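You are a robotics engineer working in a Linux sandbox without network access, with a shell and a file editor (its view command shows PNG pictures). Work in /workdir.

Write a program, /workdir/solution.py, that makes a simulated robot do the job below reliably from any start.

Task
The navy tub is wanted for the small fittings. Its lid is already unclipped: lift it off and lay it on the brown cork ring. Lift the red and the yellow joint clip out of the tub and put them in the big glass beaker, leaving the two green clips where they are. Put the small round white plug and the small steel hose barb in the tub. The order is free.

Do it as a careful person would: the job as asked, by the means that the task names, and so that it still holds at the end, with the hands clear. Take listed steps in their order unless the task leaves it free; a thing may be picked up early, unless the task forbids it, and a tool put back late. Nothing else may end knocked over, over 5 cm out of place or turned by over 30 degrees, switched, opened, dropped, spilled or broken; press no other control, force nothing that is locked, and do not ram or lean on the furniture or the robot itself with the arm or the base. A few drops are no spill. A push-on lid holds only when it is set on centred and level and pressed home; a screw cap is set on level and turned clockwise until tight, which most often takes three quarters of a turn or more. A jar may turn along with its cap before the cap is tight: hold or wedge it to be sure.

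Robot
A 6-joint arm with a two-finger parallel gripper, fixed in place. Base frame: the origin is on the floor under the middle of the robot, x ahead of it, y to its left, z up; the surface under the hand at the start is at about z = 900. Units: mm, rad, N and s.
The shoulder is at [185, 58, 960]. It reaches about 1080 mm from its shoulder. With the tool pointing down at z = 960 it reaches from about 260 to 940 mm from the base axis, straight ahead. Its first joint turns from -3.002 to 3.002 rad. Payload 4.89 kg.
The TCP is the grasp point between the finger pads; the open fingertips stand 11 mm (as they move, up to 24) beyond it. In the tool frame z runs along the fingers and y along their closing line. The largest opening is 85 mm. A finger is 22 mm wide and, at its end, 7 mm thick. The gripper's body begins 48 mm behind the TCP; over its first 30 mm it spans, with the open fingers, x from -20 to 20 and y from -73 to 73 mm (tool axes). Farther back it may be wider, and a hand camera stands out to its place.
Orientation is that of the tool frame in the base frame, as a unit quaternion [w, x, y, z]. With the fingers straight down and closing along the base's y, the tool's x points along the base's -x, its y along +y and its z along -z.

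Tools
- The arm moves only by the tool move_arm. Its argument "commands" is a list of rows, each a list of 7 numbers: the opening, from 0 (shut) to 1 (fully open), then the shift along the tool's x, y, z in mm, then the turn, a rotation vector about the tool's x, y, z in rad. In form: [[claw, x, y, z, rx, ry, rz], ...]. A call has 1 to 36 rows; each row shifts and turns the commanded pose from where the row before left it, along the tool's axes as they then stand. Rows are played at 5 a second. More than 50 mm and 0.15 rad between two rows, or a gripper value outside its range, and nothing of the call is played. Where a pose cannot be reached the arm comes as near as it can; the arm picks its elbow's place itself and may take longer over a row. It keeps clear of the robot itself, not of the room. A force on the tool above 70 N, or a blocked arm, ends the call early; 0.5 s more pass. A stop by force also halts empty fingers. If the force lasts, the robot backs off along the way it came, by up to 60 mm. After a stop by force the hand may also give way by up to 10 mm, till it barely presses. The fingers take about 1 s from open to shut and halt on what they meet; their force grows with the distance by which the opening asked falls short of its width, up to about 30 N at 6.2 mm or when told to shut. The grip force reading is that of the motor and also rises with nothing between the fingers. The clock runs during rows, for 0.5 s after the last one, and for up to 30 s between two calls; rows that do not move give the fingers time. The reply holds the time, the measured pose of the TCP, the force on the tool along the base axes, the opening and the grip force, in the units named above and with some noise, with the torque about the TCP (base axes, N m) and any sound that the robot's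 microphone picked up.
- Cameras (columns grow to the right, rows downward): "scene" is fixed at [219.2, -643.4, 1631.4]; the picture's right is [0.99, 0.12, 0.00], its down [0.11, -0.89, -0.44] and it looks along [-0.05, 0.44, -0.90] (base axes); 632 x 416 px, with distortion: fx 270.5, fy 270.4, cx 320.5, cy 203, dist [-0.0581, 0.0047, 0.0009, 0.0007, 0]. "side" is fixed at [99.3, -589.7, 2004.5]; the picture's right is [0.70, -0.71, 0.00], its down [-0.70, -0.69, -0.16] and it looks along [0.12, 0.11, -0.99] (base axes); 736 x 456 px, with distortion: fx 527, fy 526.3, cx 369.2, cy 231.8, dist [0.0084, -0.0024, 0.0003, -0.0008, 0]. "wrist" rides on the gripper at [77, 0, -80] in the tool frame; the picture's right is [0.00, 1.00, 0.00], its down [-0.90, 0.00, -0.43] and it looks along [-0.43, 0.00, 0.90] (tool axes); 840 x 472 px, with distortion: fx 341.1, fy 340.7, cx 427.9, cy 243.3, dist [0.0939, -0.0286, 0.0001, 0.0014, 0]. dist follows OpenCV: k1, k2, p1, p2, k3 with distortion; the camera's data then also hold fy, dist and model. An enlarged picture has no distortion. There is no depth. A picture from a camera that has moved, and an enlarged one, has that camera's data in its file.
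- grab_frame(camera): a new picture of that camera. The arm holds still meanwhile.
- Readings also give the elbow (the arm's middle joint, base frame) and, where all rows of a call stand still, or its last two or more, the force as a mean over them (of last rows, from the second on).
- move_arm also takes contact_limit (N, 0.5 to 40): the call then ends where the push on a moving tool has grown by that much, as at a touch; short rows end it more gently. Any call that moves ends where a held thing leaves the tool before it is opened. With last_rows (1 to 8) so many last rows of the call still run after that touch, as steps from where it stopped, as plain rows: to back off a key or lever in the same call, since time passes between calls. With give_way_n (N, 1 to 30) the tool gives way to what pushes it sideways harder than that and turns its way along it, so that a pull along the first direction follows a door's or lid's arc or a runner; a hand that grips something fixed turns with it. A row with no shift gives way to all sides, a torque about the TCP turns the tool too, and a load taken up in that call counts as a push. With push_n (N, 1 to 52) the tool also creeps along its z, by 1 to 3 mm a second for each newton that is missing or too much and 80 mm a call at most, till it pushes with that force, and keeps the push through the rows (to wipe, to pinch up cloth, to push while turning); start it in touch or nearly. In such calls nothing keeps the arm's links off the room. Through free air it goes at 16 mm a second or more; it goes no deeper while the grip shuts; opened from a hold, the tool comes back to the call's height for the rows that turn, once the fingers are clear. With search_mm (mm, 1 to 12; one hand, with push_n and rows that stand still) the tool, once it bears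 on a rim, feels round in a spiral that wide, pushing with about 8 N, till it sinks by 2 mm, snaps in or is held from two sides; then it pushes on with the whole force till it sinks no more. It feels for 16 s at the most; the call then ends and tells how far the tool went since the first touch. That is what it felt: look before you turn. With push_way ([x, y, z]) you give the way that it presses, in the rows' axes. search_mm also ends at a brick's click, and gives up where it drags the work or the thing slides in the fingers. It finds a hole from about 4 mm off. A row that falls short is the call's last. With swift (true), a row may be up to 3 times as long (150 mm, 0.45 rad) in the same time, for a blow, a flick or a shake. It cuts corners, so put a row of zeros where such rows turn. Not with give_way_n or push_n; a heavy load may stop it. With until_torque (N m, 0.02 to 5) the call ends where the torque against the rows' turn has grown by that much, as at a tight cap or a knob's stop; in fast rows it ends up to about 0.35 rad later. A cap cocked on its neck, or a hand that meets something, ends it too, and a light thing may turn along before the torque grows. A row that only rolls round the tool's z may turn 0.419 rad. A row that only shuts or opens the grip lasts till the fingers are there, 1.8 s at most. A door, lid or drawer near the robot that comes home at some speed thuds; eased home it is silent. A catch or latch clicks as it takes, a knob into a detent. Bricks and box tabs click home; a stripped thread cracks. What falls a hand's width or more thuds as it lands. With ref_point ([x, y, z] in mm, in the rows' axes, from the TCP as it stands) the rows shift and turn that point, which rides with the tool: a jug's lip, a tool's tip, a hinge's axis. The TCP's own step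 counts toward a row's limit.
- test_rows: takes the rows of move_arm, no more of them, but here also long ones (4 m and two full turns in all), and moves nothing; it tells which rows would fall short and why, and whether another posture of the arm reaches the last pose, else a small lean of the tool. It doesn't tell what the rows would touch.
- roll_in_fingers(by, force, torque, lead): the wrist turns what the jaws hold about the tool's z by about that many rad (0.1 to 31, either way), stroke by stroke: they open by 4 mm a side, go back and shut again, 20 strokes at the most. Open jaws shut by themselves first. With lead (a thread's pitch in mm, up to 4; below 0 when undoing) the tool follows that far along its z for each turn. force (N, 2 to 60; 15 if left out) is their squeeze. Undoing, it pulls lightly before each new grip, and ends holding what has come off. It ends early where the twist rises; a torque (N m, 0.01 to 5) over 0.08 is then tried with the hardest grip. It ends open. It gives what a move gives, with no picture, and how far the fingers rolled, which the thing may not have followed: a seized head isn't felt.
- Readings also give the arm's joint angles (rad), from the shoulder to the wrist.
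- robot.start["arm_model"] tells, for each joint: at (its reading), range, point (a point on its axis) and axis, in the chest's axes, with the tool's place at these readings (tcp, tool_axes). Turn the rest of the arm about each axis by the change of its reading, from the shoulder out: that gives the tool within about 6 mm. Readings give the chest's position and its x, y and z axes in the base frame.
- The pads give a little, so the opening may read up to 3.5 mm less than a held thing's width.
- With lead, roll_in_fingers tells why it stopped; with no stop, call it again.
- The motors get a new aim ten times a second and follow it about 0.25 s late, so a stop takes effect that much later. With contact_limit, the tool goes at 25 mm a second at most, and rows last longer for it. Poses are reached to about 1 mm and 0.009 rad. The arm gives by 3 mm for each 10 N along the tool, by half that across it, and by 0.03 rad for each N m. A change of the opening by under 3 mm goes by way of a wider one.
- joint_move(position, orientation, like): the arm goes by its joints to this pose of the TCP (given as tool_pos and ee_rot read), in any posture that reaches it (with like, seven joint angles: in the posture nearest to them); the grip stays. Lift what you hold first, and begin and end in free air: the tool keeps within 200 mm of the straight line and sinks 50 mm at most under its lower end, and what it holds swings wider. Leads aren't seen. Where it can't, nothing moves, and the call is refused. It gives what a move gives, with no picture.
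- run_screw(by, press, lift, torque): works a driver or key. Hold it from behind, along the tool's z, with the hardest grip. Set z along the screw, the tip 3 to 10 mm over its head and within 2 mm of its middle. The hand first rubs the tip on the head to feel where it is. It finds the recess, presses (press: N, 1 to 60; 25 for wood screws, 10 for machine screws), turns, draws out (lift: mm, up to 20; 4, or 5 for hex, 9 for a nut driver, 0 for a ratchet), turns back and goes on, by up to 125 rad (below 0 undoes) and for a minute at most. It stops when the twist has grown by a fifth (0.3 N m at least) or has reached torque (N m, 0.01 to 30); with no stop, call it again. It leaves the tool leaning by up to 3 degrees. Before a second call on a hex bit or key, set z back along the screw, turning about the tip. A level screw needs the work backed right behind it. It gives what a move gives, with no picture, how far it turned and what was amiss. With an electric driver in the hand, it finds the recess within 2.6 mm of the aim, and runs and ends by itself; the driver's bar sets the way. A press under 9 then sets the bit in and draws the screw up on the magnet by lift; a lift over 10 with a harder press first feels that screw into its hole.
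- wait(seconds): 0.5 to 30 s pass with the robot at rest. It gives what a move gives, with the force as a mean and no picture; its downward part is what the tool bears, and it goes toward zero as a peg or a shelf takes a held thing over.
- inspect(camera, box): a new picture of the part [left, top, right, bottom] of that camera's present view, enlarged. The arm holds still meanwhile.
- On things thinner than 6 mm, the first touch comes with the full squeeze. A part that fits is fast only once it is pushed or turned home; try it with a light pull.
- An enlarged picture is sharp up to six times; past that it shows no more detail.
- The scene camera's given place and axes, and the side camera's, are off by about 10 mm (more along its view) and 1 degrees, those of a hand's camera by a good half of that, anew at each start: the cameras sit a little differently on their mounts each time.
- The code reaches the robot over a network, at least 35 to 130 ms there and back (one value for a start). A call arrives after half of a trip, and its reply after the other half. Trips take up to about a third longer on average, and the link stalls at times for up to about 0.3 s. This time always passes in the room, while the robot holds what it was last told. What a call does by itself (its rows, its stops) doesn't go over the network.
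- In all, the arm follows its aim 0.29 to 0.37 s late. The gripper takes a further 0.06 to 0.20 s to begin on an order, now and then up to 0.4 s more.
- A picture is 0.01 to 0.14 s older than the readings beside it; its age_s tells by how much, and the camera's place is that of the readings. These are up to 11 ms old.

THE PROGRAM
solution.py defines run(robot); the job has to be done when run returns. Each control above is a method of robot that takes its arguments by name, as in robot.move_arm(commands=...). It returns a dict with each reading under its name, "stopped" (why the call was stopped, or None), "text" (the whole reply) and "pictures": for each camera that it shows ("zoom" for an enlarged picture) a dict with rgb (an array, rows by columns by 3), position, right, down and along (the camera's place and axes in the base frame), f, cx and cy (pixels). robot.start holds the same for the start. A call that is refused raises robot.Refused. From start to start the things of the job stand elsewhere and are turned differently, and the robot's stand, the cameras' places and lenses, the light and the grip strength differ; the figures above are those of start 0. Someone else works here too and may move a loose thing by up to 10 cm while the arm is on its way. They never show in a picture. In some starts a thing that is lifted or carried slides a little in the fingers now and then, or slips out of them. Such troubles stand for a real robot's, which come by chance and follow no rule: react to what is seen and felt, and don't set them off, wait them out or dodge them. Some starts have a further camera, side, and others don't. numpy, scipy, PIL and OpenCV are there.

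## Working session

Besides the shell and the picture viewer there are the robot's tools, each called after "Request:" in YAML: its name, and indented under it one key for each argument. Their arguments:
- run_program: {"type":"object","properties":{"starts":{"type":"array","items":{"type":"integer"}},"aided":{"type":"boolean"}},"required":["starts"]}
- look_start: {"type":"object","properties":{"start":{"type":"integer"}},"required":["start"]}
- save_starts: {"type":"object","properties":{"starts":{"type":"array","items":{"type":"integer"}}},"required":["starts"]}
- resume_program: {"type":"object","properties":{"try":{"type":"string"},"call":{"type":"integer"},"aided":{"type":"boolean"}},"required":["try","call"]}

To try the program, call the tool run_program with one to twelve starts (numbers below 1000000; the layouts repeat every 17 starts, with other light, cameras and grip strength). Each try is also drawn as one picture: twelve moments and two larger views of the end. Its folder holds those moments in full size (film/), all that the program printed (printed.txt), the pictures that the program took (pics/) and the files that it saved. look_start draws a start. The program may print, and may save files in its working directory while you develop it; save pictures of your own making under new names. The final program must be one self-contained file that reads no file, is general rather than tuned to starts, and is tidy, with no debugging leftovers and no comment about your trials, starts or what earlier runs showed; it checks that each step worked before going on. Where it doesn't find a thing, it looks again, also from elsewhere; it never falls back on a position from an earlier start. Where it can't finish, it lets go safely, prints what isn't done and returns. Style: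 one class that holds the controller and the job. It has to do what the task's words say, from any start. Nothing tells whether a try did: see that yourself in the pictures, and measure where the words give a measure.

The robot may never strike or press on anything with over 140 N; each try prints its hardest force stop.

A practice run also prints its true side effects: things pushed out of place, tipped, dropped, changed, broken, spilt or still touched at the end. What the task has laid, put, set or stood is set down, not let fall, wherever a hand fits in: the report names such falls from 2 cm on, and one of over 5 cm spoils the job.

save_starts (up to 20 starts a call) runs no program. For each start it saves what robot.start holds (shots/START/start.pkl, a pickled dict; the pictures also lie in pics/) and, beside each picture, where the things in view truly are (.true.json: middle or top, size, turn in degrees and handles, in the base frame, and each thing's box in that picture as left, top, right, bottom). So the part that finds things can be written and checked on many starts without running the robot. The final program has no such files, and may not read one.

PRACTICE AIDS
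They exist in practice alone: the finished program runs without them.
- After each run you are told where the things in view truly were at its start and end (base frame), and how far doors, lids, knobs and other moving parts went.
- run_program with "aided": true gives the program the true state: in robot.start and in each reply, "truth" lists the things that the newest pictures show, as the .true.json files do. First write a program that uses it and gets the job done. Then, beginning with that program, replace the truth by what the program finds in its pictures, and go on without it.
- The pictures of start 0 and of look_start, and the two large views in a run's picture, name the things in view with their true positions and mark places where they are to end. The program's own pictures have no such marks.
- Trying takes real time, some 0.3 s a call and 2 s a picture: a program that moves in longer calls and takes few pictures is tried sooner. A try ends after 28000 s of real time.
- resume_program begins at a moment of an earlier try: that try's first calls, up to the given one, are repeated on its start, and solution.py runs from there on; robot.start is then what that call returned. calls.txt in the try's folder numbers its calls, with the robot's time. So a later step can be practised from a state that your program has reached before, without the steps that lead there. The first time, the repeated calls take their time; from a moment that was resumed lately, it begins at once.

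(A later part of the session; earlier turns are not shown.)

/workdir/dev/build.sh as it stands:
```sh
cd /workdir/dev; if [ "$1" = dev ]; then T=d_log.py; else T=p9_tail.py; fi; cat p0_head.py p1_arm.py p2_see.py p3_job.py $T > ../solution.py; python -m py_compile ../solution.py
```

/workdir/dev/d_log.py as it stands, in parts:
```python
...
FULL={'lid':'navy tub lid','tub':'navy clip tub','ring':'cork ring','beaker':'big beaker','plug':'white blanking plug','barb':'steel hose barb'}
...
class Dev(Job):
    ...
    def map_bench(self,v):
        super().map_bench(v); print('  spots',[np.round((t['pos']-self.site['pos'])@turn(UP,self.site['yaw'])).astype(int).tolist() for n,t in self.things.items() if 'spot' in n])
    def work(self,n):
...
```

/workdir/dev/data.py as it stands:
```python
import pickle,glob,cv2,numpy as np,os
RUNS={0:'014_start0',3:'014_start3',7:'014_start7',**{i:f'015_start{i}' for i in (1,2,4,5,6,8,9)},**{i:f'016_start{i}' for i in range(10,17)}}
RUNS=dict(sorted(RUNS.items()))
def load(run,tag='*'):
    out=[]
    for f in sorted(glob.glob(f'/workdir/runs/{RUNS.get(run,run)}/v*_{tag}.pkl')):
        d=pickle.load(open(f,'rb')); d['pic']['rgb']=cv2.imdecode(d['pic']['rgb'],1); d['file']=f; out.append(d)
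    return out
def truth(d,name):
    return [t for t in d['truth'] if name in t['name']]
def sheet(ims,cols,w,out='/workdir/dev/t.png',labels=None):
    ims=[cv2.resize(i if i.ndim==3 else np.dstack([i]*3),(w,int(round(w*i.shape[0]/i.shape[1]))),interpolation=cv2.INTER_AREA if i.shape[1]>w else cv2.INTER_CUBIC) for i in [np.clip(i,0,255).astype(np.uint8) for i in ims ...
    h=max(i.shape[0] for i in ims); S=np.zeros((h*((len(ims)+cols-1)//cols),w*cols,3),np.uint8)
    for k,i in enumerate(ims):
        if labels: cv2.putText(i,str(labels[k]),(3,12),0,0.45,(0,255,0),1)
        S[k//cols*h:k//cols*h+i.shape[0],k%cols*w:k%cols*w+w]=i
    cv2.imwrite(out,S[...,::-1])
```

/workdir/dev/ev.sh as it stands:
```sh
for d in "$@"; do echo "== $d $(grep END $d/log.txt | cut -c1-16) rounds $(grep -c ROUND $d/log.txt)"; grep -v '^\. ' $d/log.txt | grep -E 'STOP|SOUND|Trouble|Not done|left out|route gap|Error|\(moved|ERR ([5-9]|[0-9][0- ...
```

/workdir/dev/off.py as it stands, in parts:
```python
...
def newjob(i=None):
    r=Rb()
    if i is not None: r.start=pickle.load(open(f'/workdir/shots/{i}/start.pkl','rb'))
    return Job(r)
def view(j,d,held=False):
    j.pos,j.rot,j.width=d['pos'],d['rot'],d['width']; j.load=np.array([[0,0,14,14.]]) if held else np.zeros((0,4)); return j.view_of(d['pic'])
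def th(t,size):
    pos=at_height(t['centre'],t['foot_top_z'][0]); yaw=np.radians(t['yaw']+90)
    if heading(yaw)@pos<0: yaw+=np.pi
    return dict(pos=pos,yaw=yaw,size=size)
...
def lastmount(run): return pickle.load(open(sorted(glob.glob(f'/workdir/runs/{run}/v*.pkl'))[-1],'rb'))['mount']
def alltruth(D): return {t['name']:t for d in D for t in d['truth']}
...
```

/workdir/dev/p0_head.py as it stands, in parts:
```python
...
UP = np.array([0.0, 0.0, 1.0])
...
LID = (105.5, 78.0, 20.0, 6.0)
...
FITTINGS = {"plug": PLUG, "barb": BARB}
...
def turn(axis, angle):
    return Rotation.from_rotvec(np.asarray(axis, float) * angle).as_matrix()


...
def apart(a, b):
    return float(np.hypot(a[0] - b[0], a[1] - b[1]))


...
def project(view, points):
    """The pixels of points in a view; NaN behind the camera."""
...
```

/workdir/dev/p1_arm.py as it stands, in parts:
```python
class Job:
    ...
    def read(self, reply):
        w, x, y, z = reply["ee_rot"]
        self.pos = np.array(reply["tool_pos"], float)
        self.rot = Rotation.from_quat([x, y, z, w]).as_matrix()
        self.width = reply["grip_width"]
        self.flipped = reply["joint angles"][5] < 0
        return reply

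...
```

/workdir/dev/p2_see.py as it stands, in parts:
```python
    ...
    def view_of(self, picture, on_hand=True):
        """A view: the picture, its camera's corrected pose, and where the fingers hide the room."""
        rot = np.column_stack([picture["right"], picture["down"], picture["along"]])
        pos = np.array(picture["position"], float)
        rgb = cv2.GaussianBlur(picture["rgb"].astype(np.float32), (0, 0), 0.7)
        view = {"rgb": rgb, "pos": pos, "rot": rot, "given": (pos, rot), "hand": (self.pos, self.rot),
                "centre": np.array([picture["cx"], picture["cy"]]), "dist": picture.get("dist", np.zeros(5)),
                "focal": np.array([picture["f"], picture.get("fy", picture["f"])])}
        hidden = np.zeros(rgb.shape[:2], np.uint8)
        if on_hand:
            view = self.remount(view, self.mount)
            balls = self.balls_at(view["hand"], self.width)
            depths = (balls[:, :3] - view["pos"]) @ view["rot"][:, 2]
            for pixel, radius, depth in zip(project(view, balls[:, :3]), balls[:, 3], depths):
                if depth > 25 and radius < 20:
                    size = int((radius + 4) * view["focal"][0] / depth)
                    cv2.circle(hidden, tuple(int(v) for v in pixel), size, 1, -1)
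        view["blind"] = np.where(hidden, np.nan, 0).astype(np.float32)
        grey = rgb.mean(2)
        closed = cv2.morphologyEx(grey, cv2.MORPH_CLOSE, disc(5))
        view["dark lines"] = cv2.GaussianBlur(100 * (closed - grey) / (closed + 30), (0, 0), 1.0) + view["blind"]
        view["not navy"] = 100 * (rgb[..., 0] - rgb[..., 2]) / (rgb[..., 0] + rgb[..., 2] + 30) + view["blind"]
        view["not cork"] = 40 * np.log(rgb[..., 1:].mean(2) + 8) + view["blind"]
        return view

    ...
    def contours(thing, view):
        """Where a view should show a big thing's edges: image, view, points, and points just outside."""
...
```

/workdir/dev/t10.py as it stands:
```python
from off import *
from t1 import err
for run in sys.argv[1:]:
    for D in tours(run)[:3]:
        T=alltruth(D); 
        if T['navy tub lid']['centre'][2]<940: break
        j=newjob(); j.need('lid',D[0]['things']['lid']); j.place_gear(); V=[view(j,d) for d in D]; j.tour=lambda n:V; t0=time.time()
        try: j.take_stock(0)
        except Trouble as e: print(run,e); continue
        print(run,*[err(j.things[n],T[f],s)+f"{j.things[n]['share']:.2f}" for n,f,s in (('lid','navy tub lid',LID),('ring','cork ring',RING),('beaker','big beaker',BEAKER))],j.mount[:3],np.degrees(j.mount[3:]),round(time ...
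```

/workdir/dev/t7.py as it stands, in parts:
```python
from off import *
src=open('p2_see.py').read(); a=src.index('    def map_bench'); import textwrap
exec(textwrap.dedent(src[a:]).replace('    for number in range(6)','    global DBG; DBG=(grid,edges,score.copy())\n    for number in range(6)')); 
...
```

```bash
cd /workdir/dev; cp p2_see.py /tmp/p2_before.py; python t4.py > /tmp/a.txt & cd /workdir/dev; sleep 3; python - <<'E'
s=open('p2_see.py').read()
s=s.replace('''        view["not navy"] = 100 * (rgb[..., 0] - rgb[..., 2]) / (rgb[..., 0] + rgb[..., 2] + 30) + view["blind"]
''','''        warmth = 100 * (rgb[..., 0] - rgb[..., 2]) / (rgb[..., 0] + rgb[..., 2] + 30)
        view["not navy"] = warmth * np.maximum(0.4 - warmth / 50, 0.4) + view["blind"]
''')
open('p2_see.py','w').write(s)
E
python t10.py 017_start17 017_start26;  python t4.py > /tmp/b.txt; wait; paste -d'\n' /tmp/a.txt /tmp/b.txt | cut -c1-220
```

```text
017_start17 (-10.7, -1.8, 0.2)0.94 (  1.1,  0.4)0.64 ( -1.3,  0.6)0.89 [12.1 -0.5 -2.6] [ 0.2  0.3 -0.2] 3.2
017_start17 ( -9.3, -5.0,-5.6)0.91 ( -0.3, -0.3)0.65 ( -1.3,  0.2)0.86 [12.  -0.5 -3. ] [ 0.1  0.4 -0.1] 3.3
017_start17 ( -5.4, -3.0,-3.7)0.86 (  0.6,  0.0)0.70 ( -1.4,  0.7)0.89 [12.3  0.1 -2.5] [ 0.2  0.2 -0.1] 3.5
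017_start26 (  3.3,  0.7, 0.4)0.97 ( -0.3,  0.3)0.97 ( -2.3, -0.9)0.91 [-8.2 -5.5  8.4] [ 0.2 -0.5 -0.5] 2.7
0 lid (0.0,-3.2,-0.3)0.98  r (-0.6,-0.7)0.64  ring (-2.6,-0.9)0.44  laid (-0.1,0.1,0.2)1.00  tub (-0.0,0.3,-0.7)0.94  (-1.1,0.9,-0.5)0.96  B (-0.3,1.7)0.99 
0 lid (0.3,-4.9,-0.6)0.87  r (-0.4,-0.9)0.60  ring (-2.8,-1.5)0.45  laid (1.4,0.2,0.1)0.97  tub (0.3,-0.8,0.4)0.87  (-1.0,1.2,-0.8)0.96  B (0.0,1.7)0.99 
1 lid (-1.0,2.5,-0.3)0.80  r NONE  ring (-6.2,2.9)0.48  laid (-1.0,-0.5,-0.3)1.00  tub (-0.2,0.2,-0.2)1.00  (-0.3,0.2,-0.2)1.00  B 
1 lid (-0.6,1.8,-0.5)0.80  r NONE  ring (-4.9,2.9)0.50  laid (0.3,-0.1,-0.4)1.00  tub (0.1,0.2,0.0)1.00  (0.1,0.2,0.0)1.00  B 
2 lid (-1.2,2.8,-0.2)0.95  r NONE  ring (-3.6,4.0)0.46  laid (0.0,-1.2,-0.1)1.00  tub (0.1,-0.2,-0.3)1.00  (0.7,-0.4,-0.0)1.00  B (1.9,-0.3)0.98 
2 lid (-0.9,3.6,-0.1)0.95  r NONE  ring (-3.3,3.9)0.47  laid (0.7,-1.9,-0.1)1.00  tub (-0.4,-0.4,-0.2)0.95  (0.9,-0.6,0.1)1.00  B (1.9,-0.3)0.98 
3 lid (1.2,0.7,-0.2)0.85  r NONE  ring (-1.8,1.3)0.54  laid (-0.2,-0.7,-0.5)0.92  tub (-0.5,0.0,-0.6)0.97  (-0.6,-0.0,-0.6)0.97  B (1.0,2.1)0.98 
3 lid (1.3,0.4,-0.2)0.85  r NONE  ring (-1.8,0.9)0.53  laid (0.9,-1.1,-0.4)0.89  tub (-0.9,-0.9,0.4)0.92  (-0.9,-0.9,0.3)0.94  B (1.2,2.0)0.98 
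4 lid (-1.2,4.8,-0.2)0.88  r (-3.2,3.3)0.72  ring (-4.6,5.5)0.51  laid (-1.4,-0.1,-0.4)1.00  tub (0.3,0.3,-0.3)1.00  (0.8,-0.2,-0.2)1.00  B (1.0,-0.9)0.97 
4 lid (-1.1,4.5,-0.3)0.88  r (-3.5,3.2)0.72  ring (-4.8,5.1)0.52  laid (-0.2,-0.6,-0.3)1.00  tub (0.4,0.3,-0.6)0.97  (1.2,-0.3,-0.1)1.00  B (1.4,-0.9)0.97 
5 lid (0.2,-1.5,-0.1)0.93  r NONE  ring (-4.5,1.6)0.51  laid (-0.5,-1.1,0.1)1.00  tub (0.1,-0.3,-0.2)1.00  (1.2,-0.5,0.1)1.00  B (1.0,-2.2)0.96 
5 lid (0.4,-2.5,-0.2)0.93  r NONE  ring (-4.6,1.1)0.52  laid (0.8,-1.7,0.1)1.00  tub (0.3,-0.3,-0.4)0.97  (1.7,-0.6,0.1)1.00  B (1.4,-2.2)0.96 
6 lid (-0.7,0.0,-0.5)1.00  r (-1.1,4.4)0.65  ring (-0.5,3.8)0.57  laid (1.0,0.5,-0.3)1.00  tub (1.2,0.3,-0.9)0.92  (-0.5,-1.0,0.2)0.88  B (-1.6,1.3)0.99 
6 lid (-0.7,-0.8,-0.8)1.00  r (-2.7,2.9)0.67  ring (-0.8,3.3)0.57  laid (2.0,-0.1,-0.3)1.00  tub (0.6,-1.1,0.6)0.85  (-0.5,-1.2,0.2)0.80  B (-1.3,1.3)0.99 
7 lid (-0.4,0.8,-0.1)1.00  r NONE  ring (1.2,4.1)0.65  laid (-0.6,-1.3,0.4)1.00  tub (-0.9,-0.0,-0.4)0.97  (0.6,-0.6,-0.1)1.00  B (2.1,-0.5)0.95 
7 lid (-0.4,-1.8,-0.3)0.98  r NONE  ring (1.6,3.6)0.65  laid (0.2,-0.8,0.2)1.00  tub (-1.2,-0.7,0.2)0.94  (0.7,-0.8,-0.1)1.00  B (2.4,-0.5)0.95 
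8 lid (-1.1,2.1,-0.2)1.00  r NONE  ring (-5.2,4.4)0.45  laid (-1.3,-0.4,-0.6)0.95  tub (0.4,-0.0,-0.4)1.00  (1.4,-0.6,-0.2)0.95  B (-1.4,2.1)0.94 
8 lid (-1.1,-0.5,-0.4)1.00  r NONE  ring (-5.7,4.2)0.45  laid (-0.4,-0.8,-0.6)0.89  tub (0.6,0.1,-0.7)0.97  (1.7,-0.7,-0.5)0.95  B (-1.2,2.1)0.94 
9 lid (0.2,1.2,-0.1)1.00  r NONE  ring (-3.7,3.2)0.56  laid (-1.1,-0.7,-0.2)1.00  tub (-3.0,1.3,-0.4)0.95  (-2.5,-0.7,-0.1)0.85  B (-2.9,-0.7)0.98 
9 lid (0.4,-0.9,-0.1)0.96  r NONE  ring (-3.5,2.9)0.58  laid (-0.6,-0.9,-0.2)0.97  tub (-3.5,1.8,-0.1)0.86  (-3.6,-0.6,0.0)0.88  B (-2.8,-0.7)0.98 
10 lid (-0.5,1.4,-0.2)0.80  r NONE  ring (-3.6,2.4)0.48  laid (-1.1,-0.2,0.1)1.00  tub (0.3,-0.4,-0.1)1.00  (1.7,-1.0,-0.4)0.97  B (-2.2,1.2)0.99 
10 lid (-0.4,1.3,-0.3)0.80  r NONE  ring (-3.5,2.4)0.48  laid (-0.2,-0.4,0.2)1.00  tub (0.5,-0.4,-0.2)1.00  (2.1,-1.0,-0.5)0.97  B (-1.9,1.1)0.99 
11 lid (-0.3,-0.1,-0.4)1.00  r NONE  ring (-5.2,0.1)0.53  laid (0.1,-0.2,-0.5)0.94  tub (1.0,-0.7,0.0)1.00  (-0.1,-0.7,0.2)0.90  B (2.0,0.1)1.00 
11 lid (-0.0,-0.5,-0.4)1.00  r NONE  ring (-5.1,-0.2)0.54  laid (0.9,-0.4,-0.5)0.92  tub (-0.4,-0.9,0.1)0.91  (-0.6,-0.9,0.2)0.86  B (2.2,0.2)1.00 
12 lid (-0.6,2.5,-0.1)0.80  r NONE  ring (-2.4,4.8)0.54  laid (-0.3,-1.1,-0.6)1.00  tub (-0.1,-0.4,-0.0)1.00  (0.2,0.2,-0.1)0.96  B (0.9,-1.5)0.86 
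12 lid (-0.4,2.9,-0.3)0.82  r NONE  ring (-2.6,4.7)0.53  laid (0.7,-2.7,-0.7)1.00  tub (-1.2,-0.9,-0.0)0.92  (-1.8,0.4,-0.5)0.90  B (1.3,-1.7)0.86 
13 lid (-0.1,3.5,-0.1)0.90  r (-2.7,0.8)0.55  ring (-5.5,2.2)0.47  laid (-0.1,0.5,0.1)1.00  tub (0.2,-0.4,0.3)1.00  (1.8,-0.7,-0.3)0.95  B (1.5,0.8)1.00 
13 lid (0.1,3.8,-0.2)0.93  r (-2.7,0.8)0.55  ring (-5.4,1.9)0.47  laid (0.5,0.1,0.1)1.00  tub (-0.4,-0.7,0.2)0.95  (1.9,-0.6,-0.4)0.95  B (1.6,0.9)1.00 
14 lid (0.4,0.0,-0.2)1.00  r NONE  ring (-1.5,3.7)0.58  laid (-0.3,-0.3,-0.5)1.00  tub (0.5,1.1,-0.2)0.94  (0.5,-0.2,-0.1)0.94  B (1.7,0.8)1.00 
14 lid (0.5,-0.9,-0.3)1.00  r NONE  ring (-1.9,3.4)0.58  laid (1.5,0.3,-0.6)1.00  tub (0.8,0.5,-0.2)0.92  (-0.5,-0.2,-0.5)0.90  B (2.1,0.7)1.00 
15 lid (0.2,0.1,-0.4)0.98  r (-5.5,1.4)0.72  ring (2.9,-2.4)0.64  laid (-0.2,0.0,-0.5)1.00  tub (-0.5,0.5,-0.9)0.97  (0.5,0.6,-0.2)0.94  B (-0.8,-2.0)0.92 
15 lid (0.2,-0.9,-0.7)0.98  r (-6.0,1.2)0.70  ring (1.8,-3.2)0.72  laid (0.9,-0.4,-0.4)1.00  tub (-0.8,-0.7,0.2)0.89  (-1.0,0.7,-0.7)0.88  B (-0.6,-2.0)0.92 
16 lid (-1.2,2.7,-0.1)0.90  r (-4.0,-0.5)0.60  ring (-1.6,5.4)0.53  laid (-0.3,-1.6,-0.1)1.00  tub (0.3,-0.3,-0.1)1.00  (0.9,-1.3,-0.2)0.95  B (1.2,1.2)0.98 
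16 lid (-0.9,3.0,-0.1)0.90  r (-3.7,-0.4)0.60  ring (-1.7,5.3)0.53  laid (0.4,-1.4,-0.1)1.00  tub (-0.0,-0.3,0.0)1.00  (1.2,-1.2,-0.2)0.97  B (1.2,1.2)0.98 
```

```bash
cd /workdir/dev; cp /tmp/p2_before.py p2_see.py; python - <<'E'
s=open('d_log.py').read()
s=s.replace("""[np.round((t['pos']-self.site['pos'])@turn(UP,self.site['yaw'])).astype(int).tolist() for n,t in self.things.items() if 'spot' in n]""","""[(np.round((t['pos']-self.site['pos'])@turn(UP,self.site['yaw']))[:2].astype(int).tolist(),round(float(t['score']),2),[k for k in FITTINGS if FULL[k] in self.robot.T and apart(self.robot.T[FULL[k]]['centre'],t['pos'])<15]) for n,t in self.things.items() if 'spot' in n]""")
open('d_log.py','w').write(s)
E
bash build.sh dev; echo built
```

```text
built
```

Request:
run_program:
  starts: [17,18,19,20,21,22,23,24]
  aided: true

```text
start 17: the program ran to its end; ended at 307 s after 162 calls; force stops 0; side effects: none; picture: runs/018_start17/film.png
truly, at the start (base frame, mm): navy tub lid middle [597.0, -618.0, 943.0], turned -135.0 degrees; cork ring middle [506.0, -481.0, 915.0], turned -70.0 degrees; big beaker middle [19.0, -651.0, 960.0], turned 29.0 degrees; white blanking plug middle [91.0, -479.0, 910.0], turned -92.0 degrees; navy clip tub middle [613.0, -631.0, 920.0], turned -132.0 degrees; steel hose barb middle [252.0, -423.0, 913.0], turned -101.0 degrees
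truly, at the end (base frame, mm): navy tub lid middle [510.0, -484.0, 933.0], turned -136.0 degrees; cork ring middle [506.0, -481.0, 915.0], turned -70.0 degrees; joint clip middle [7.0, -658.0, 916.0], turned 89.0 degrees; big beaker middle [19.0, -651.0, 960.0], turned 29.0 degrees; joint clip middle [30.0, -632.0, 913.0], turned -159.0 degrees; white blanking plug middle [594.0, -610.0, 914.0], turned -16.0 degrees; navy clip tub middle [613.0, -631.0, 920.0], turned -132.0 degrees; steel hose barb middle [620.0, -639.0, 917.0], turned -86.0 degrees; marker pen middle [580.0, -325.0, 909.0], turned -110.0 degrees
truly, parts that move: black joint clamp turns from 0 (shut) to 100 (open) degrees: 0 at the start, 0 to 0 on the way, 0 at the end; joint clamp lock screw turns from 0 (shut) to 180 (open) degrees: 0 at the start, 0 to 0 on the way, 0 at the end; stirrer dial turns from 0 (shut) to 270 (open) degrees: 0 at the start, 0 to 0 on the way, 0 at the end; small flange clamp wing nut turns from 0 (shut) to 180 (open) degrees: -0 at the start, -0 to -0 on the way, -0 at the end; big flange clamp turns from 0 (shut) to 60 (open) degrees: -0 at the start, -0 to -0 on the way, -0 at the end; mantle heat switch turns from 0 (shut) to 24 (open) degrees: -0 at the start, -0 to -0 on the way, -0 at the end; big flange clamp wing nut turns from 0 (shut) to 180 (open) degrees: 0 at the start, 0 to 0 on the way, 0 at the end
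5 done

start 18: the program ran to its end; ended at 276 s after 148 calls; force stops 0; side effects: none; picture: runs/018_start18/film.png
truly, at the start (base frame, mm): navy tub lid middle [561.0, -582.0, 943.0], turned -135.0 degrees; cork ring middle [463.0, -418.0, 915.0], turned 54.0 degrees; big beaker middle [133.0, -523.0, 960.0], turned -43.0 degrees; white blanking plug middle [371.0, -243.0, 910.0], turned 172.0 degrees; navy clip tub middle [578.0, -596.0, 920.0], turned -132.0 degrees; steel hose barb middle [270.0, -409.0, 913.0], turned 71.0 degrees; joint clamp lock screw middle [184.0, -838.0, 1134.0], turned to 0.0 degrees (shut 0.0, open 180.0); black joint clamp middle [205.0, -828.0, 1133.0], turned to 0.0 degrees (shut 0.0, open 100.0); hose flange clamp wing nut middle [220.0, -763.0, 1460.0], turned to -0.0 degrees (shut 0.0, open 180.0)
truly, at the end (base frame, mm): navy tub lid middle [463.0, -421.0, 933.0], turned -135.0 degrees; cork ring middle [463.0, -418.0, 915.0], turned 54.0 degrees; joint clip middle [116.0, -515.0, 916.0], turned 137.0 degrees; big beaker middle [133.0, -523.0, 960.0], turned -43.0 degrees; joint clip middle [153.0, -519.0, 916.0], turned -37.0 degrees; white blanking plug middle [574.0, -539.0, 914.0], turned 162.0 degrees; navy clip tub middle [578.0, -596.0, 920.0], turned -132.0 degrees; steel hose barb middle [582.0, -596.0, 917.0], turned 82.0 degrees; marker pen middle [545.0, -290.0, 909.0], turned -110.0 degrees; yellow vent valve middle [677.0, -320.0, 1259.0], turned to 0.0 degrees (shut 0.0, open 90.0)
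truly, parts that move: joint clamp lock screw turns from 0 (shut) to 180 (open) degrees: 0 at the start, 0 to 0 on the way, 0 at the end; black joint clamp turns from 0 (shut) to 100 (open) degrees: 0 at the start, 0 to 0 on the way, 0 at the end; hose flange clamp wing nut turns from 0 (shut) to 180 (open) degrees: -0 at the start, -0 to -0 on the way, -0 at the end; yellow vent valve turns from 0 (shut) to 90 (open) degrees: 0 at the start, 0 to 0 on the way, 0 at the end; red vacuum valve turns from 0 (shut) to 90 (open) degrees: 0 at the start, 0 to 0 on the way, 0 at the end; stirrer dial turns from 0 (shut) to 270 (open) degrees: 0 at the start, 0 to 0 on the way, 0 at the end; big flange clamp turns from 0 (shut) to 60 (open) degrees: -0 at the start, -0 to -0 on the way, -0 at the end; mantle heat switch turns from 0 (shut) to 24 (open) degrees: -0 at the start, -0 to -0 on the way, -0 at the end
5 done

start 19: the program ran to its end; ended at 211 s after 112 calls; force stops 0; side effects: none; picture: runs/018_start19/film.png
truly, at the start (base frame, mm): navy tub lid middle [809.0, -15.0, 943.0], turned -90.0 degrees; cork ring middle [564.0, -49.0, 915.0], turned 28.0 degrees; big beaker middle [369.0, -202.0, 960.0], turned -33.0 degrees; white blanking plug middle [360.0, -17.0, 910.0], turned 51.0 degrees; navy clip tub middle [830.0, -13.0, 920.0], turned -87.0 degrees; steel hose barb middle [328.0, -104.0, 913.0], turned -112.0 degrees; yellow vent valve middle [705.0, 253.0, 1259.0], turned to 0.0 degrees (shut 0.0, open 90.0); red vacuum valve middle [756.0, 300.0, 1268.0], turned to 0.0 degrees (shut 0.0, open 90.0); marker pen middle [590.0, 180.0, 909.0], turned -65.0 degrees; lab towel middle [468.0, 450.0, 903.0], its own corners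 [[354.0, 283.0, 901.0], [359.0, 285.0, 903.0], [358.0, 291.0, 904.0], [358.0, 296.0, 906.0]], 27% lying open; used paper wipe middle [663.0, 360.0, 911.0], its own corners [[690.0, 409.0, 900.0], [707.0, 393.0, 914.0], [634.0, 316.0, 927.0], [617.0, 328.0, 900.0]], 34% lying open
truly, at the end (base frame, mm): navy tub lid middle [568.0, -54.0, 933.0], turned -101.0 degrees; cork ring middle [564.0, -49.0, 915.0], turned 28.0 degrees; joint clip middle [358.0, -182.0, 916.0], turned -148.0 degrees; big beaker middle [369.0, -202.0, 960.0], turned -33.0 degrees; joint clip middle [372.0, -226.0, 918.0], turned -149.0 degrees; white blanking plug middle [851.0, -23.0, 914.0], turned 52.0 degrees; navy clip tub middle [830.0, -13.0, 920.0], turned -87.0 degrees; steel hose barb middle [810.0, -3.0, 917.0], turned -91.0 degrees; marker pen middle [590.0, 180.0, 909.0], turned -65.0 degrees; yellow vent valve middle [705.0, 253.0, 1259.0], turned to 0.0 degrees (shut 0.0, open 90.0); joint clip middle [808.0, -74.0, 913.0], turned 120.0 degrees
truly, parts that move: yellow vent valve turns from 0 (shut) to 90 (open) degrees: 0 at the start, 0 to 0 on the way, 0 at the end; red vacuum valve turns from 0 (shut) to 90 (open) degrees: 0 at the start, 0 to 0 on the way, 0 at the end; black joint clamp turns from 0 (shut) to 100 (open) degrees: 0 at the start, 0 to 0 on the way, 0 at the end; joint clamp lock screw turns from 0 (shut) to 180 (open) degrees: 0 at the start, 0 to 0 on the way, 0 at the end; stirrer dial turns from 0 (shut) to 270 (open) degrees: 0 at the start, 0 to 0 on the way, 0 at the end; small flange clamp wing nut turns from 0 (shut) to 180 (open) degrees: -0 at the start, -0 to -0 on the way, -0 at the end; hose flange clamp wing nut turns from 0 (shut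) to 180 (open) degrees: -0 at the start, -0 to -0 on the way, -0 at the end; big flange clamp turns from 0 (shut) to 60 (open) degrees: -0 at the start, -0 to -0 on the way, -0 at the end
5 done

start 20: the program ran to its end; ended at 286 s after 148 calls; force stops 0; side effects: none; picture: runs/018_start20/film.png
truly, at the start (base frame, mm): navy tub lid middle [561.0, -653.0, 943.0], turned -135.0 degrees; cork ring middle [333.0, -641.0, 915.0], turned 18.0 degrees; big beaker middle [128.0, -538.0, 960.0], turned -33.0 degrees; white blanking plug middle [221.0, -292.0, 910.0], turned -75.0 degrees; navy clip tub middle [578.0, -667.0, 920.0], turned -132.0 degrees; steel hose barb middle [396.0, -386.0, 913.0], turned -44.0 degrees; marker pen middle [545.0, -361.0, 909.0], turned -110.0 degrees
truly, at the end (base frame, mm): navy tub lid middle [331.0, -645.0, 933.0], turned -150.0 degrees; cork ring middle [333.0, -641.0, 915.0], turned 18.0 degrees; joint clip middle [120.0, -526.0, 916.0], turned 99.0 degrees; big beaker middle [128.0, -538.0, 960.0], turned -33.0 degrees; joint clip middle [147.0, -533.0, 916.0], turned 142.0 degrees; white blanking plug middle [569.0, -730.0, 914.0], turned -119.0 degrees; navy clip tub middle [579.0, -667.0, 920.0], turned -132.0 degrees; steel hose barb middle [578.0, -667.0, 917.0], turned -52.0 degrees; marker pen middle [545.0, -361.0, 909.0], turned -110.0 degrees
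truly, parts that move: black joint clamp turns from 0 (shut) to 100 (open) degrees: 0 at the start, 0 to 0 on the way, 0 at the end; joint clamp lock screw turns from 0 (shut) to 180 (open) degrees: 0 at the start, 0 to 0 on the way, 0 at the end; stirrer dial turns from 0 (shut) to 270 (open) degrees: 0 at the start, 0 to 0 on the way, 0 at the end; mantle heat switch turns from 0 (shut) to 24 (open) degrees: -0 at the start, -0 to -0 on the way, -0 at the end
5 done

start 21: the program ran to its end; ended at 281 s after 150 calls; force stops 0; side effects: none; picture: runs/018_start21/film.png
truly, at the start (base frame, mm): navy tub lid middle [597.0, -618.0, 943.0], turned -135.0 degrees; cork ring middle [423.0, -499.0, 915.0], turned 38.0 degrees; big beaker middle [135.0, -487.0, 960.0], turned -108.0 degrees; white blanking plug middle [277.0, -334.0, 910.0], turned -178.0 degrees; navy clip tub middle [613.0, -631.0, 920.0], turned -132.0 degrees; steel hose barb middle [293.0, -219.0, 913.0], turned -3.0 degrees; yellow vent valve middle [713.0, -355.0, 1259.0], turned to 0.0 degrees (shut 0.0, open 90.0); red vacuum valve middle [782.0, -358.0, 1268.0], turned to 0.0 degrees (shut 0.0, open 90.0); marker pen middle [580.0, -325.0, 909.0], turned -110.0 degrees
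truly, at the end (base frame, mm): navy tub lid middle [424.0, -504.0, 933.0], turned -133.0 degrees; cork ring middle [423.0, -499.0, 915.0], turned 38.0 degrees; joint clip middle [133.0, -472.0, 916.0], turned 22.0 degrees; big beaker middle [135.0, -487.0, 960.0], turned -108.0 degrees; joint clip middle [133.0, -497.0, 919.0], turned 51.0 degrees; white blanking plug middle [605.0, -613.0, 914.0], turned -168.0 degrees; navy clip tub middle [613.0, -632.0, 920.0], turned -132.0 degrees; steel hose barb middle [630.0, -659.0, 917.0], turned 11.0 degrees; marker pen middle [580.0, -325.0, 909.0], turned -110.0 degrees; yellow vent valve middle [713.0, -355.0, 1259.0], turned to 0.0 degrees (shut 0.0, open 90.0)
truly, parts that move: yellow vent valve turns from 0 (shut) to 90 (open) degrees: 0 at the start, 0 to 0 on the way, 0 at the end; red vacuum valve turns from 0 (shut) to 90 (open) degrees: 0 at the start, 0 to 0 on the way, 0 at the end; black joint clamp turns from 0 (shut) to 100 (open) degrees: 0 at the start, 0 to 0 on the way, 0 at the end; joint clamp lock screw turns from 0 (shut) to 180 (open) degrees: 0 at the start, 0 to 0 on the way, 0 at the end; stirrer dial turns from 0 (shut) to 270 (open) degrees: 0 at the start, 0 to 0 on the way, 0 at the end; hose flange clamp wing nut turns from 0 (shut) to 180 (open) degrees: -0 at the start, -0 to -0 on the way, -0 at the end; big flange clamp turns from 0 (shut) to 60 (open) degrees: -0 at the start, -0 to -0 on the way, -0 at the end; mantle heat switch turns from 0 (shut) to 24 (open) degrees: -0 at the start, -0 to -0 on the way, -0 at the end
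5 done

start 22: the program ran to its end; ended at 295 s after 151 calls; force stops 0; side effects: none; picture: runs/018_start22/film.png
truly, at the start (base frame, mm): navy tub lid middle [597.0, -618.0, 943.0], turned -135.0 degrees; cork ring middle [346.0, -472.0, 915.0], turned -156.0 degrees; big beaker middle [136.0, -647.0, 960.0], turned -129.0 degrees; white blanking plug middle [272.0, -208.0, 910.0], turned 62.0 degrees; navy clip tub middle [613.0, -631.0, 920.0], turned -132.0 degrees; steel hose barb middle [422.0, -248.0, 913.0], turned 20.0 degrees; black joint clamp middle [240.0, -863.0, 1133.0], turned to 0.0 degrees (shut 0.0, open 100.0); joint clamp lock screw middle [219.0, -873.0, 1134.0], turned to 0.0 degrees (shut 0.0, open 180.0); hose flange clamp wing nut middle [255.0, -798.0, 1460.0], turned to -0.0 degrees (shut 0.0, open 180.0)
truly, at the end (base frame, mm): navy tub lid middle [346.0, -475.0, 933.0], turned -145.0 degrees; cork ring middle [346.0, -472.0, 915.0], turned -156.0 degrees; joint clip middle [131.0, -628.0, 918.0], turned -66.0 degrees; big beaker middle [136.0, -647.0, 960.0], turned -129.0 degrees; joint clip middle [150.0, -649.0, 916.0], turned -104.0 degrees; white blanking plug middle [602.0, -607.0, 914.0], turned 57.0 degrees; navy clip tub middle [613.0, -632.0, 920.0], turned -132.0 degrees; steel hose barb middle [621.0, -653.0, 917.0], turned 10.0 degrees; marker pen middle [580.0, -325.0, 909.0], turned -110.0 degrees
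truly, parts that move: black joint clamp turns from 0 (shut) to 100 (open) degrees: 0 at the start, 0 to 0 on the way, 0 at the end; joint clamp lock screw turns from 0 (shut) to 180 (open) degrees: 0 at the start, 0 to 0 on the way, 0 at the end; hose flange clamp wing nut turns from 0 (shut) to 180 (open) degrees: -0 at the start, -0 to -0 on the way, -0 at the end; stirrer dial turns from 0 (shut) to 270 (open) degrees: 0 at the start, 0 to 0 on the way, 0 at the end; mantle heat switch turns from 0 (shut) to 24 (open) degrees: -0 at the start, -0 to -0 on the way, -0 at the end
5 done

start 23: the program ran to its end; ended at 150 s after 73 calls; force stops 0; side effects: none; picture: runs/018_start23/film.png
truly, at the start (base frame, mm): navy tub lid middle [597.0, -618.0, 943.0], turned -135.0 degrees; cork ring middle [504.0, -514.0, 915.0], turned 45.0 degrees; big beaker middle [287.0, -518.0, 960.0], turned 80.0 degrees; white blanking plug middle [351.0, -421.0, 910.0], turned 23.0 degrees; navy clip tub middle [613.0, -631.0, 920.0], turned -132.0 degrees; steel hose barb middle [417.0, -284.0, 913.0], turned 48.0 degrees; yellow vent valve middle [713.0, -355.0, 1259.0], turned to 0.0 degrees (shut 0.0, open 90.0)
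truly, at the end (base frame, mm): navy tub lid middle [597.0, -618.0, 943.0], turned -135.0 degrees; cork ring middle [504.0, -514.0, 915.0], turned 45.0 degrees; big beaker middle [287.0, -518.0, 960.0], turned 80.0 degrees; white blanking plug middle [351.0, -421.0, 910.0], turned 23.0 degrees; navy clip tub middle [613.0, -631.0, 920.0], turned -132.0 degrees; steel hose barb middle [417.0, -284.0, 913.0], turned 48.0 degrees; marker pen middle [580.0, -325.0, 909.0], turned -110.0 degrees; yellow vent valve middle [713.0, -355.0, 1259.0], turned to 0.0 degrees (shut 0.0, open 90.0); black joint clamp middle [241.0, -863.0, 1133.0], turned to 0.0 degrees (shut 0.0, open 100.0); joint clamp lock screw middle [219.0, -873.0, 1134.0], turned to 0.0 degrees (shut 0.0, open 180.0); blue shop towel middle [272.0, -807.0, 900.0], its own corners [[248.0, -657.0, 901.0], [122.0, -793.0, 900.0], [297.0, -956.0, 900.0], [423.0, -821.0, 900.0]], 100% lying open; hose flange clamp wing nut middle [255.0, -798.0, 1460.0], turned to -0.0 degrees (shut 0.0, open 180.0); receiving flask middle [265.0, -891.0, 1059.0], turned -135.0 degrees
truly, parts that move: yellow vent valve turns from 0 (shut) to 90 (open) degrees: 0 at the start, 0 to 0 on the way, 0 at the end; red vacuum valve turns from 0 (shut) to 90 (open) degrees: 0 at the start, 0 to 0 on the way, 0 at the end; stirrer dial turns from 0 (shut) to 270 (open) degrees: 0 at the start, 0 to 0 on the way, 0 at the end; hose flange clamp wing nut turns from 0 (shut) to 180 (open) degrees: -0 at the start, -0 to -0 on the way, -0 at the end; mantle heat switch turns from 0 (shut) to 24 (open) degrees: -0 at the start, -0 to -0 on the way, -0 at the end; black joint clamp turns from 0 (shut) to 100 (open) degrees: 0 at the start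, 0 to 0 on the way, 0 at the end; joint clamp lock screw turns from 0 (shut) to 180 (open) degrees: 0 at the start, 0 to 0 on the way, 0 at the end
0 done

start 24: the program ran to its end; ended at 281 s after 148 calls; force stops 0; side effects: none; picture: runs/018_start24/film.png
truly, at the start (base frame, mm): navy tub lid middle [597.0, -618.0, 943.0], turned -135.0 degrees; cork ring middle [309.0, -433.0, 915.0], turned -20.0 degrees; big beaker middle [-1.0, -597.0, 960.0], turned -90.0 degrees; white blanking plug middle [405.0, -332.0, 910.0], turned 24.0 degrees; navy clip tub middle [613.0, -631.0, 920.0], turned -132.0 degrees; steel hose barb middle [443.0, -356.0, 913.0], turned -51.0 degrees
truly, at the end (base frame, mm): navy tub lid middle [310.0, -435.0, 933.0], turned -155.0 degrees; cork ring middle [309.0, -433.0, 915.0], turned -20.0 degrees; joint clip middle [-23.0, -598.0, 913.0], turned -21.0 degrees; big beaker middle [-1.0, -597.0, 960.0], turned -90.0 degrees; joint clip middle [9.0, -595.0, 916.0], turned -113.0 degrees; white blanking plug middle [602.0, -611.0, 914.0], turned -39.0 degrees; navy clip tub middle [613.0, -631.0, 920.0], turned -132.0 degrees; steel hose barb middle [622.0, -655.0, 917.0], turned -72.0 degrees; marker pen middle [580.0, -325.0, 909.0], turned -110.0 degrees
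truly, parts that move: black joint clamp turns from 0 (shut) to 100 (open) degrees: 0 at the start, 0 to 0 on the way, 0 at the end; joint clamp lock screw turns from 0 (shut) to 180 (open) degrees: 0 at the start, 0 to 0 on the way, 0 at the end; stirrer dial turns from 0 (shut) to 270 (open) degrees: 0 at the start, 0 to 0 on the way, 0 at the end; hose flange clamp wing nut turns from 0 (shut) to 180 (open) degrees: -0 at the start, -0 to -0 on the way, -0 at the end; big flange clamp turns from 0 (shut) to 60 (open) degrees: -0 at the start, -0 to -0 on the way, -0 at the end; mantle heat switch turns from 0 (shut) to 24 (open) degrees: -0 at the start, -0 to -0 on the way, -0 at the end
5 done
```

```bash
cd /workdir; bash dev/ev.sh runs/018_* | cut -c1-150 | grep -v 'TOUCH' | head -90; grep -h spots runs/018_*/log.txt | tr -d " '" | cut -c6-
```

```text
== runs/018_start17 END t 306.5 ['ba rounds 3
  see lid find_site [ 595. -605.  940.] 0 ERR 13.1 [-2.1 12.9]
  see lid take_stock [ 587. -611.  940.] 0.94 ERR 12.2 [-12.2  -0.8]
A viewpoint is left out: the arm fell short.
  STOP t 107.2 ['put_in_beaker', 'travel'] the held thing left the tool [ 101. -651. 1074.]
  SOUND 107.2 ['heard: thud']
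Trouble: the held thing left the tool 
Trouble: the fingers met something on their way down to the yellow clip.
  see lid check_lid [ 505. -481.  930.] 0.99 ERR 5.2 [-5.1 -1.3]
  route gap 3.1 to [ 622. -570.  998.]
  SOUND 296.7 ['heard: thud']
== runs/018_start18 END t 276.1 ['ba rounds 3
  see lid find_site [ 560. -595.  940.] 0 ERR 12.9 [ -0.9 -12.9]
  see lid take_stock [ 554. -576.  940.] 0.89 ERR 9.2 [-9.2 -0.7]
  ring lay_lid (0.51, 'ERR 5.1 [-4.4  2.5]')
  STOP t 135.3 ['put_in_beaker', 'travel'] the held thing left the tool [ 199. -531. 1073.]
  SOUND 135.3 ['heard: thud']
Trouble: the held thing left the tool 
== runs/018_start19 END t 210.9 ['ba rounds 2
  see lid find_site [830. -20. 940.] 0 ERR 21.6 [21. -5.]
  ring lay_lid (0.54, 'ERR 5.9 [-3.4  4.9]')
== runs/018_start20 END t 286.2 ['ba rounds 3
  see lid take_stock [ 554. -647.  940.] 0.97 ERR 9.2 [-9.2 -0.2]
  STOP t 211.7 ['put_in_tub', 'travel'] the held thing left the tool [ 417. -531.  992.]
Trouble: the held thing left the tool 
== runs/018_start21 END t 280.9 ['ba rounds 3
  see lid find_site [ 590. -610.  940.] 0 ERR 10.6 [-6.9  8. ]
  see lid take_stock [ 590. -611.  940.] 0.95 ERR 9.9 [-9.8  1. ]
  ring lay_lid (0.47, 'ERR 7.4 [-4.8  5.6]')
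  STOP t 162.5 ['put_in_tub', 'travel'] the held thing left the tool [ 387. -342.  996.]
Trouble: the held thing left the tool 
  grasp plan barb ERR 298.1 [233.1 185.8] swing 0 lean 0 44.0 57.9
Trouble: the fingers met something on their way down to the barb.
== runs/018_start22 END t 295.1 ['ba rounds 3
  see lid find_site [ 590. -615.  940.] 0 ERR 7.7 [-7.   3.1]
  see lid take_stock [ 591. -612.  940.] 0.86 ERR 8.0 [-7.9  1.1]
  ring lay_lid (0.51, 'ERR 5.0 [-3.9  3.1]')
  STOP t 167.4 ['put_in_tub', 'travel'] the held thing left the tool [ 551. -517.  997.]
Trouble: the held thing left the tool 
  grasp plan barb ERR 61.5 [24.8 56.3] swing -30 lean 0 44.0 68.6
Trouble: the fingers met something on their way down to the barb.
  grasp plan barb ERR 173.1 [-21.3 171.8] swing 30 lean 0 44.0 63.9
Trouble: the fingers met something on their way down to the barb.
  route gap 4.9 to [ 573. -397. 1050.]
== runs/018_start23 END t 149.9 [] rounds 6
  see lid find_site [ 585. -625.  940.] 0 ERR 13.8 [-12.   -6.8]
  see lid take_stock [ 588. -611.  940.] 1.0 ERR 11.1 [-10.9  -1.9]
  see lid lift_lid [ 565. -622.  940.] 0.63 ERR 31.8 [-19.7 -24.9]
  route gap -1000.0 to [ 452. -654. 1040.]
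Trouble: there is no free way.
  see lid take_stock [ 561. -584.  940.] 0.8 ERR 49.7 [-49.6  -1.2]
Trouble: the lid's edge is hemmed in.
  see lid take_stock [ 564. -586.  940.] 0.7 ERR 46.1 [-46.1  -0.5]
Trouble: the lid's edge is hemmed in.
Trouble: it found no way there; nothing moved.
  see lid take_stock [ 563. -587.  940.] 0.57 ERR 46.1 [-46.1  -1.3]
Trouble: the lid's edge is hemmed in.
  see lid take_stock [ 572. -594.  940.] 0.61 ERR 34.7 [-34.6  -1.1]
Trouble: the lid's edge is hemmed in.
Not done: the lid on the cork ring; the red clip in the beaker; the yellow clip in the beaker; the plug in the tub; the hose barb in the tub.
== runs/018_start24 END t 280.8 ['ba rounds 3
  see lid find_site [ 610. -620.  940.] 0 ERR 13.1 [13.  -1.8]
  see lid take_stock [ 592. -611.  940.] 0.99 ERR 8.7 [-8.6  1.1]
A viewpoint is left out: the arm fell short.
  (moved steel hose barb [443.0, -356.0, 913.0] [469.0, -297.0, 913.0] 0 )
Trouble: the barb is not in the fingers.
  route gap 5.4 to [   5. -612. 1038.]
  grasp plan barb ERR 137.8 [ 74.2 116.1] swing 15 lean 0 44.0 63.7
Trouble: the fingers met something on their way down to the barb.
[([-392,-102],0.94,[barb]),([-468,-258],0.65,[plug])]
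[([-392,-102],0.96,[barb]),([-468,-256],0.6,[plug]),([-342,-444],0.35,[]),([-298,-494],0.29,[]),([-256,252],0.25,[]),([-556,212],0.2,[])]
[([-230,-160],2.67,[]),([-214,172],0.41,[])]
[([-342,-78],0.93,[barb]),([-388,110],0.71,[plug])]
[([-340,-80],0.96,[barb]),([-388,110],0.78,[plug]),([-250,244],0.53,[]),([-360,216],0.2,[])]
[([-212,-162],2.5,[]),([-138,126],0.48,[])]
[([-502,-90],0.93,[barb]),([-472,-6],0.62,[plug])]
[([-502,-88],0.98,[barb]),([-474,-4],0.69,[plug]),([-210,148],0.35,[]),([-268,248],0.23,[]),([-372,212],0.16,[])]
[([-316,76],0.96,[barb]),([-510,22],0.67,[plug])]
[([-318,76],0.98,[barb]),([-252,248],0.74,[]),([-510,22],0.73,[plug]),([-210,136],0.46,[]),([-358,214],0.22,[]),([-108,-92],0.15,[])]
[([-308,-4],0.85,[plug])]
[([-508,78],0.89,[barb]),([-200,138],0.6,[]),([-440,-16],0.56,[plug])]
[([-508,78],0.92,[barb]),([-252,256],0.76,[]),([-202,142],0.53,[]),([-442,-14],0.34,[plug]),([-244,-294],0.2,[]),([-358,220],0.17,[])]
[([-482,74],0.87,[barb])]
[([-396,142],0.96,[barb])]
[([-398,140],0.8,[barb]),([-530,60],0.39,[plug]),([-210,154],0.36,[]),([-258,250],0.23,[]),([-236,-328],0.15,[])]
[([-236,84],0.76,[barb])]
[([-374,112],0.91,[barb]),([-326,-30],0.56,[plug])]
[([-374,112],0.97,[barb]),([-326,-32],0.52,[plug]),([-260,254],0.28,[]),([-204,144],0.23,[])]
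[([-372,112],0.82,[barb]),([-324,-28],0.71,[plug]),([-200,154],0.29,[]),([-256,250],0.21,[])]
[([-374,110],0.94,[barb]),([-254,256],0.65,[]),([-330,-34],0.5,[plug]),([-208,142],0.47,[]),([-248,-144],0.2,[])]
[([-372,112],0.74,[barb]),([-324,-28],0.44,[plug]),([-256,250],0.25,[]),([-210,168],0.15,[])]
[([-306,80],0.63,[barb]),([-204,138],0.45,[])]
[([-304,80],0.54,[barb]),([-196,146],0.34,[]),([-364,72],0.31,[plug]),([-490,-448],0.27,[]),([-386,-490],0.27,[]),([-258,250],0.25,[])]
[([-328,140],0.96,[barb])]
```

```bash
cd /workdir/dev; grep -v '^\. ' ../runs/018_start23/log.txt | head -24 | cut -c1-150; ls ../runs/018_start23/*.pkl | head -14 | xargs -n1 basename | tr '\n' ' '; cat > t13.py <<'E'
from off import *
ims=[]
for spec in sys.argv[1:]:
    run,ks=spec.split(':'); D=load(run); T=alltruth(D[:5]); j=newjob(); j.mount=lastmount(run); true=th(T['navy tub lid'],LID)
    for k in map(int,ks.split(',')):
        v=view(j,D[k]); im=v['rgb'].copy()*1.2
        for p in project(v,j.contours(true,v)[0][2]):
            if np.isfinite(p).all(): cv2.circle(im,(int(round(p[0])),int(round(p[1]))),1,(0,255,0),-1)
        ims.append(im)
sheet(ims,3,660)
E
python t13.py 018_start23:0,1,2,3,4,5
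```

```text
ROUND 0 t 0.0 []
  see lid find_site [ 585. -625.  940.] 0 ERR 13.8 [-12.   -6.8]
  see lid take_stock [ 588. -611.  940.] 1.0 ERR 11.1 [-10.9  -1.9]
  ring take_stock (0.78, 'ERR 1.6 [ 1.4 -0.9]')
  see ring take_stock [ 504. -516.  900.] 0.78 ERR 1.6 [ 1.4 -0.9]
  see beaker take_stock [ 286. -517.  900.] 0.91 ERR 1.8 [-1.8  0.1]
  spots [([-374, 112], 0.91, ['barb']), ([-326, -30], 0.56, ['plug'])]
  lift plan [-72.0, 0.0, 1.0] 36
  see lid lift_lid [ 565. -622.  940.] 0.63 ERR 31.8 [-19.7 -24.9]
  ring lift_lid (0.55, 'ERR 3.0 [-0.5  3. ]')
  lift plan [45.0, -0.42, 1.0] 23
  route gap -1000.0 to [ 452. -654. 1040.]
Trouble: there is no free way.
ROUND 1 t 29.6 []
  see lid take_stock [ 561. -584.  940.] 0.8 ERR 49.7 [-49.6  -1.2]
  ring take_stock (0.71, 'ERR 2.2 [ 1.6 -1.5]')
  see ring take_stock [ 504. -516.  900.] 0.71 ERR 2.2 [ 1.6 -1.5]
  see beaker take_stock [ 286. -517.  900.] 0.94 ERR 1.8 [-1.8 -0.3]
  spots [([-374, 112], 0.97, ['barb']), ([-326, -32], 0.52, ['plug']), ([-260, 254], 0.28, []), ([-204, 144], 0.23, [])]
Trouble: the lid's edge is hemmed in.
ROUND 2 t 59.9 []
  see lid take_stock [ 564. -586.  940.] 0.7 ERR 46.1 [-46.1  -0.5]
  ring take_stock (0.78, 'ERR 1.9 [ 1.8 -0.5]')
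  see ring take_stock [ 505. -516.  900.] 0.78 ERR 1.9 [ 1.8 -0.5]
v000_tour.pkl v001_tour.pkl v002_tour.pkl v003_tour.pkl v004_tour.pkl v005_lift_lid.pkl v006_tour.pkl v007_tour.pkl v008_tour.pkl v009_tour.pkl v010_tour.pkl v011_tour.pkl v012_tour.pkl v013_tour.pkl 
```

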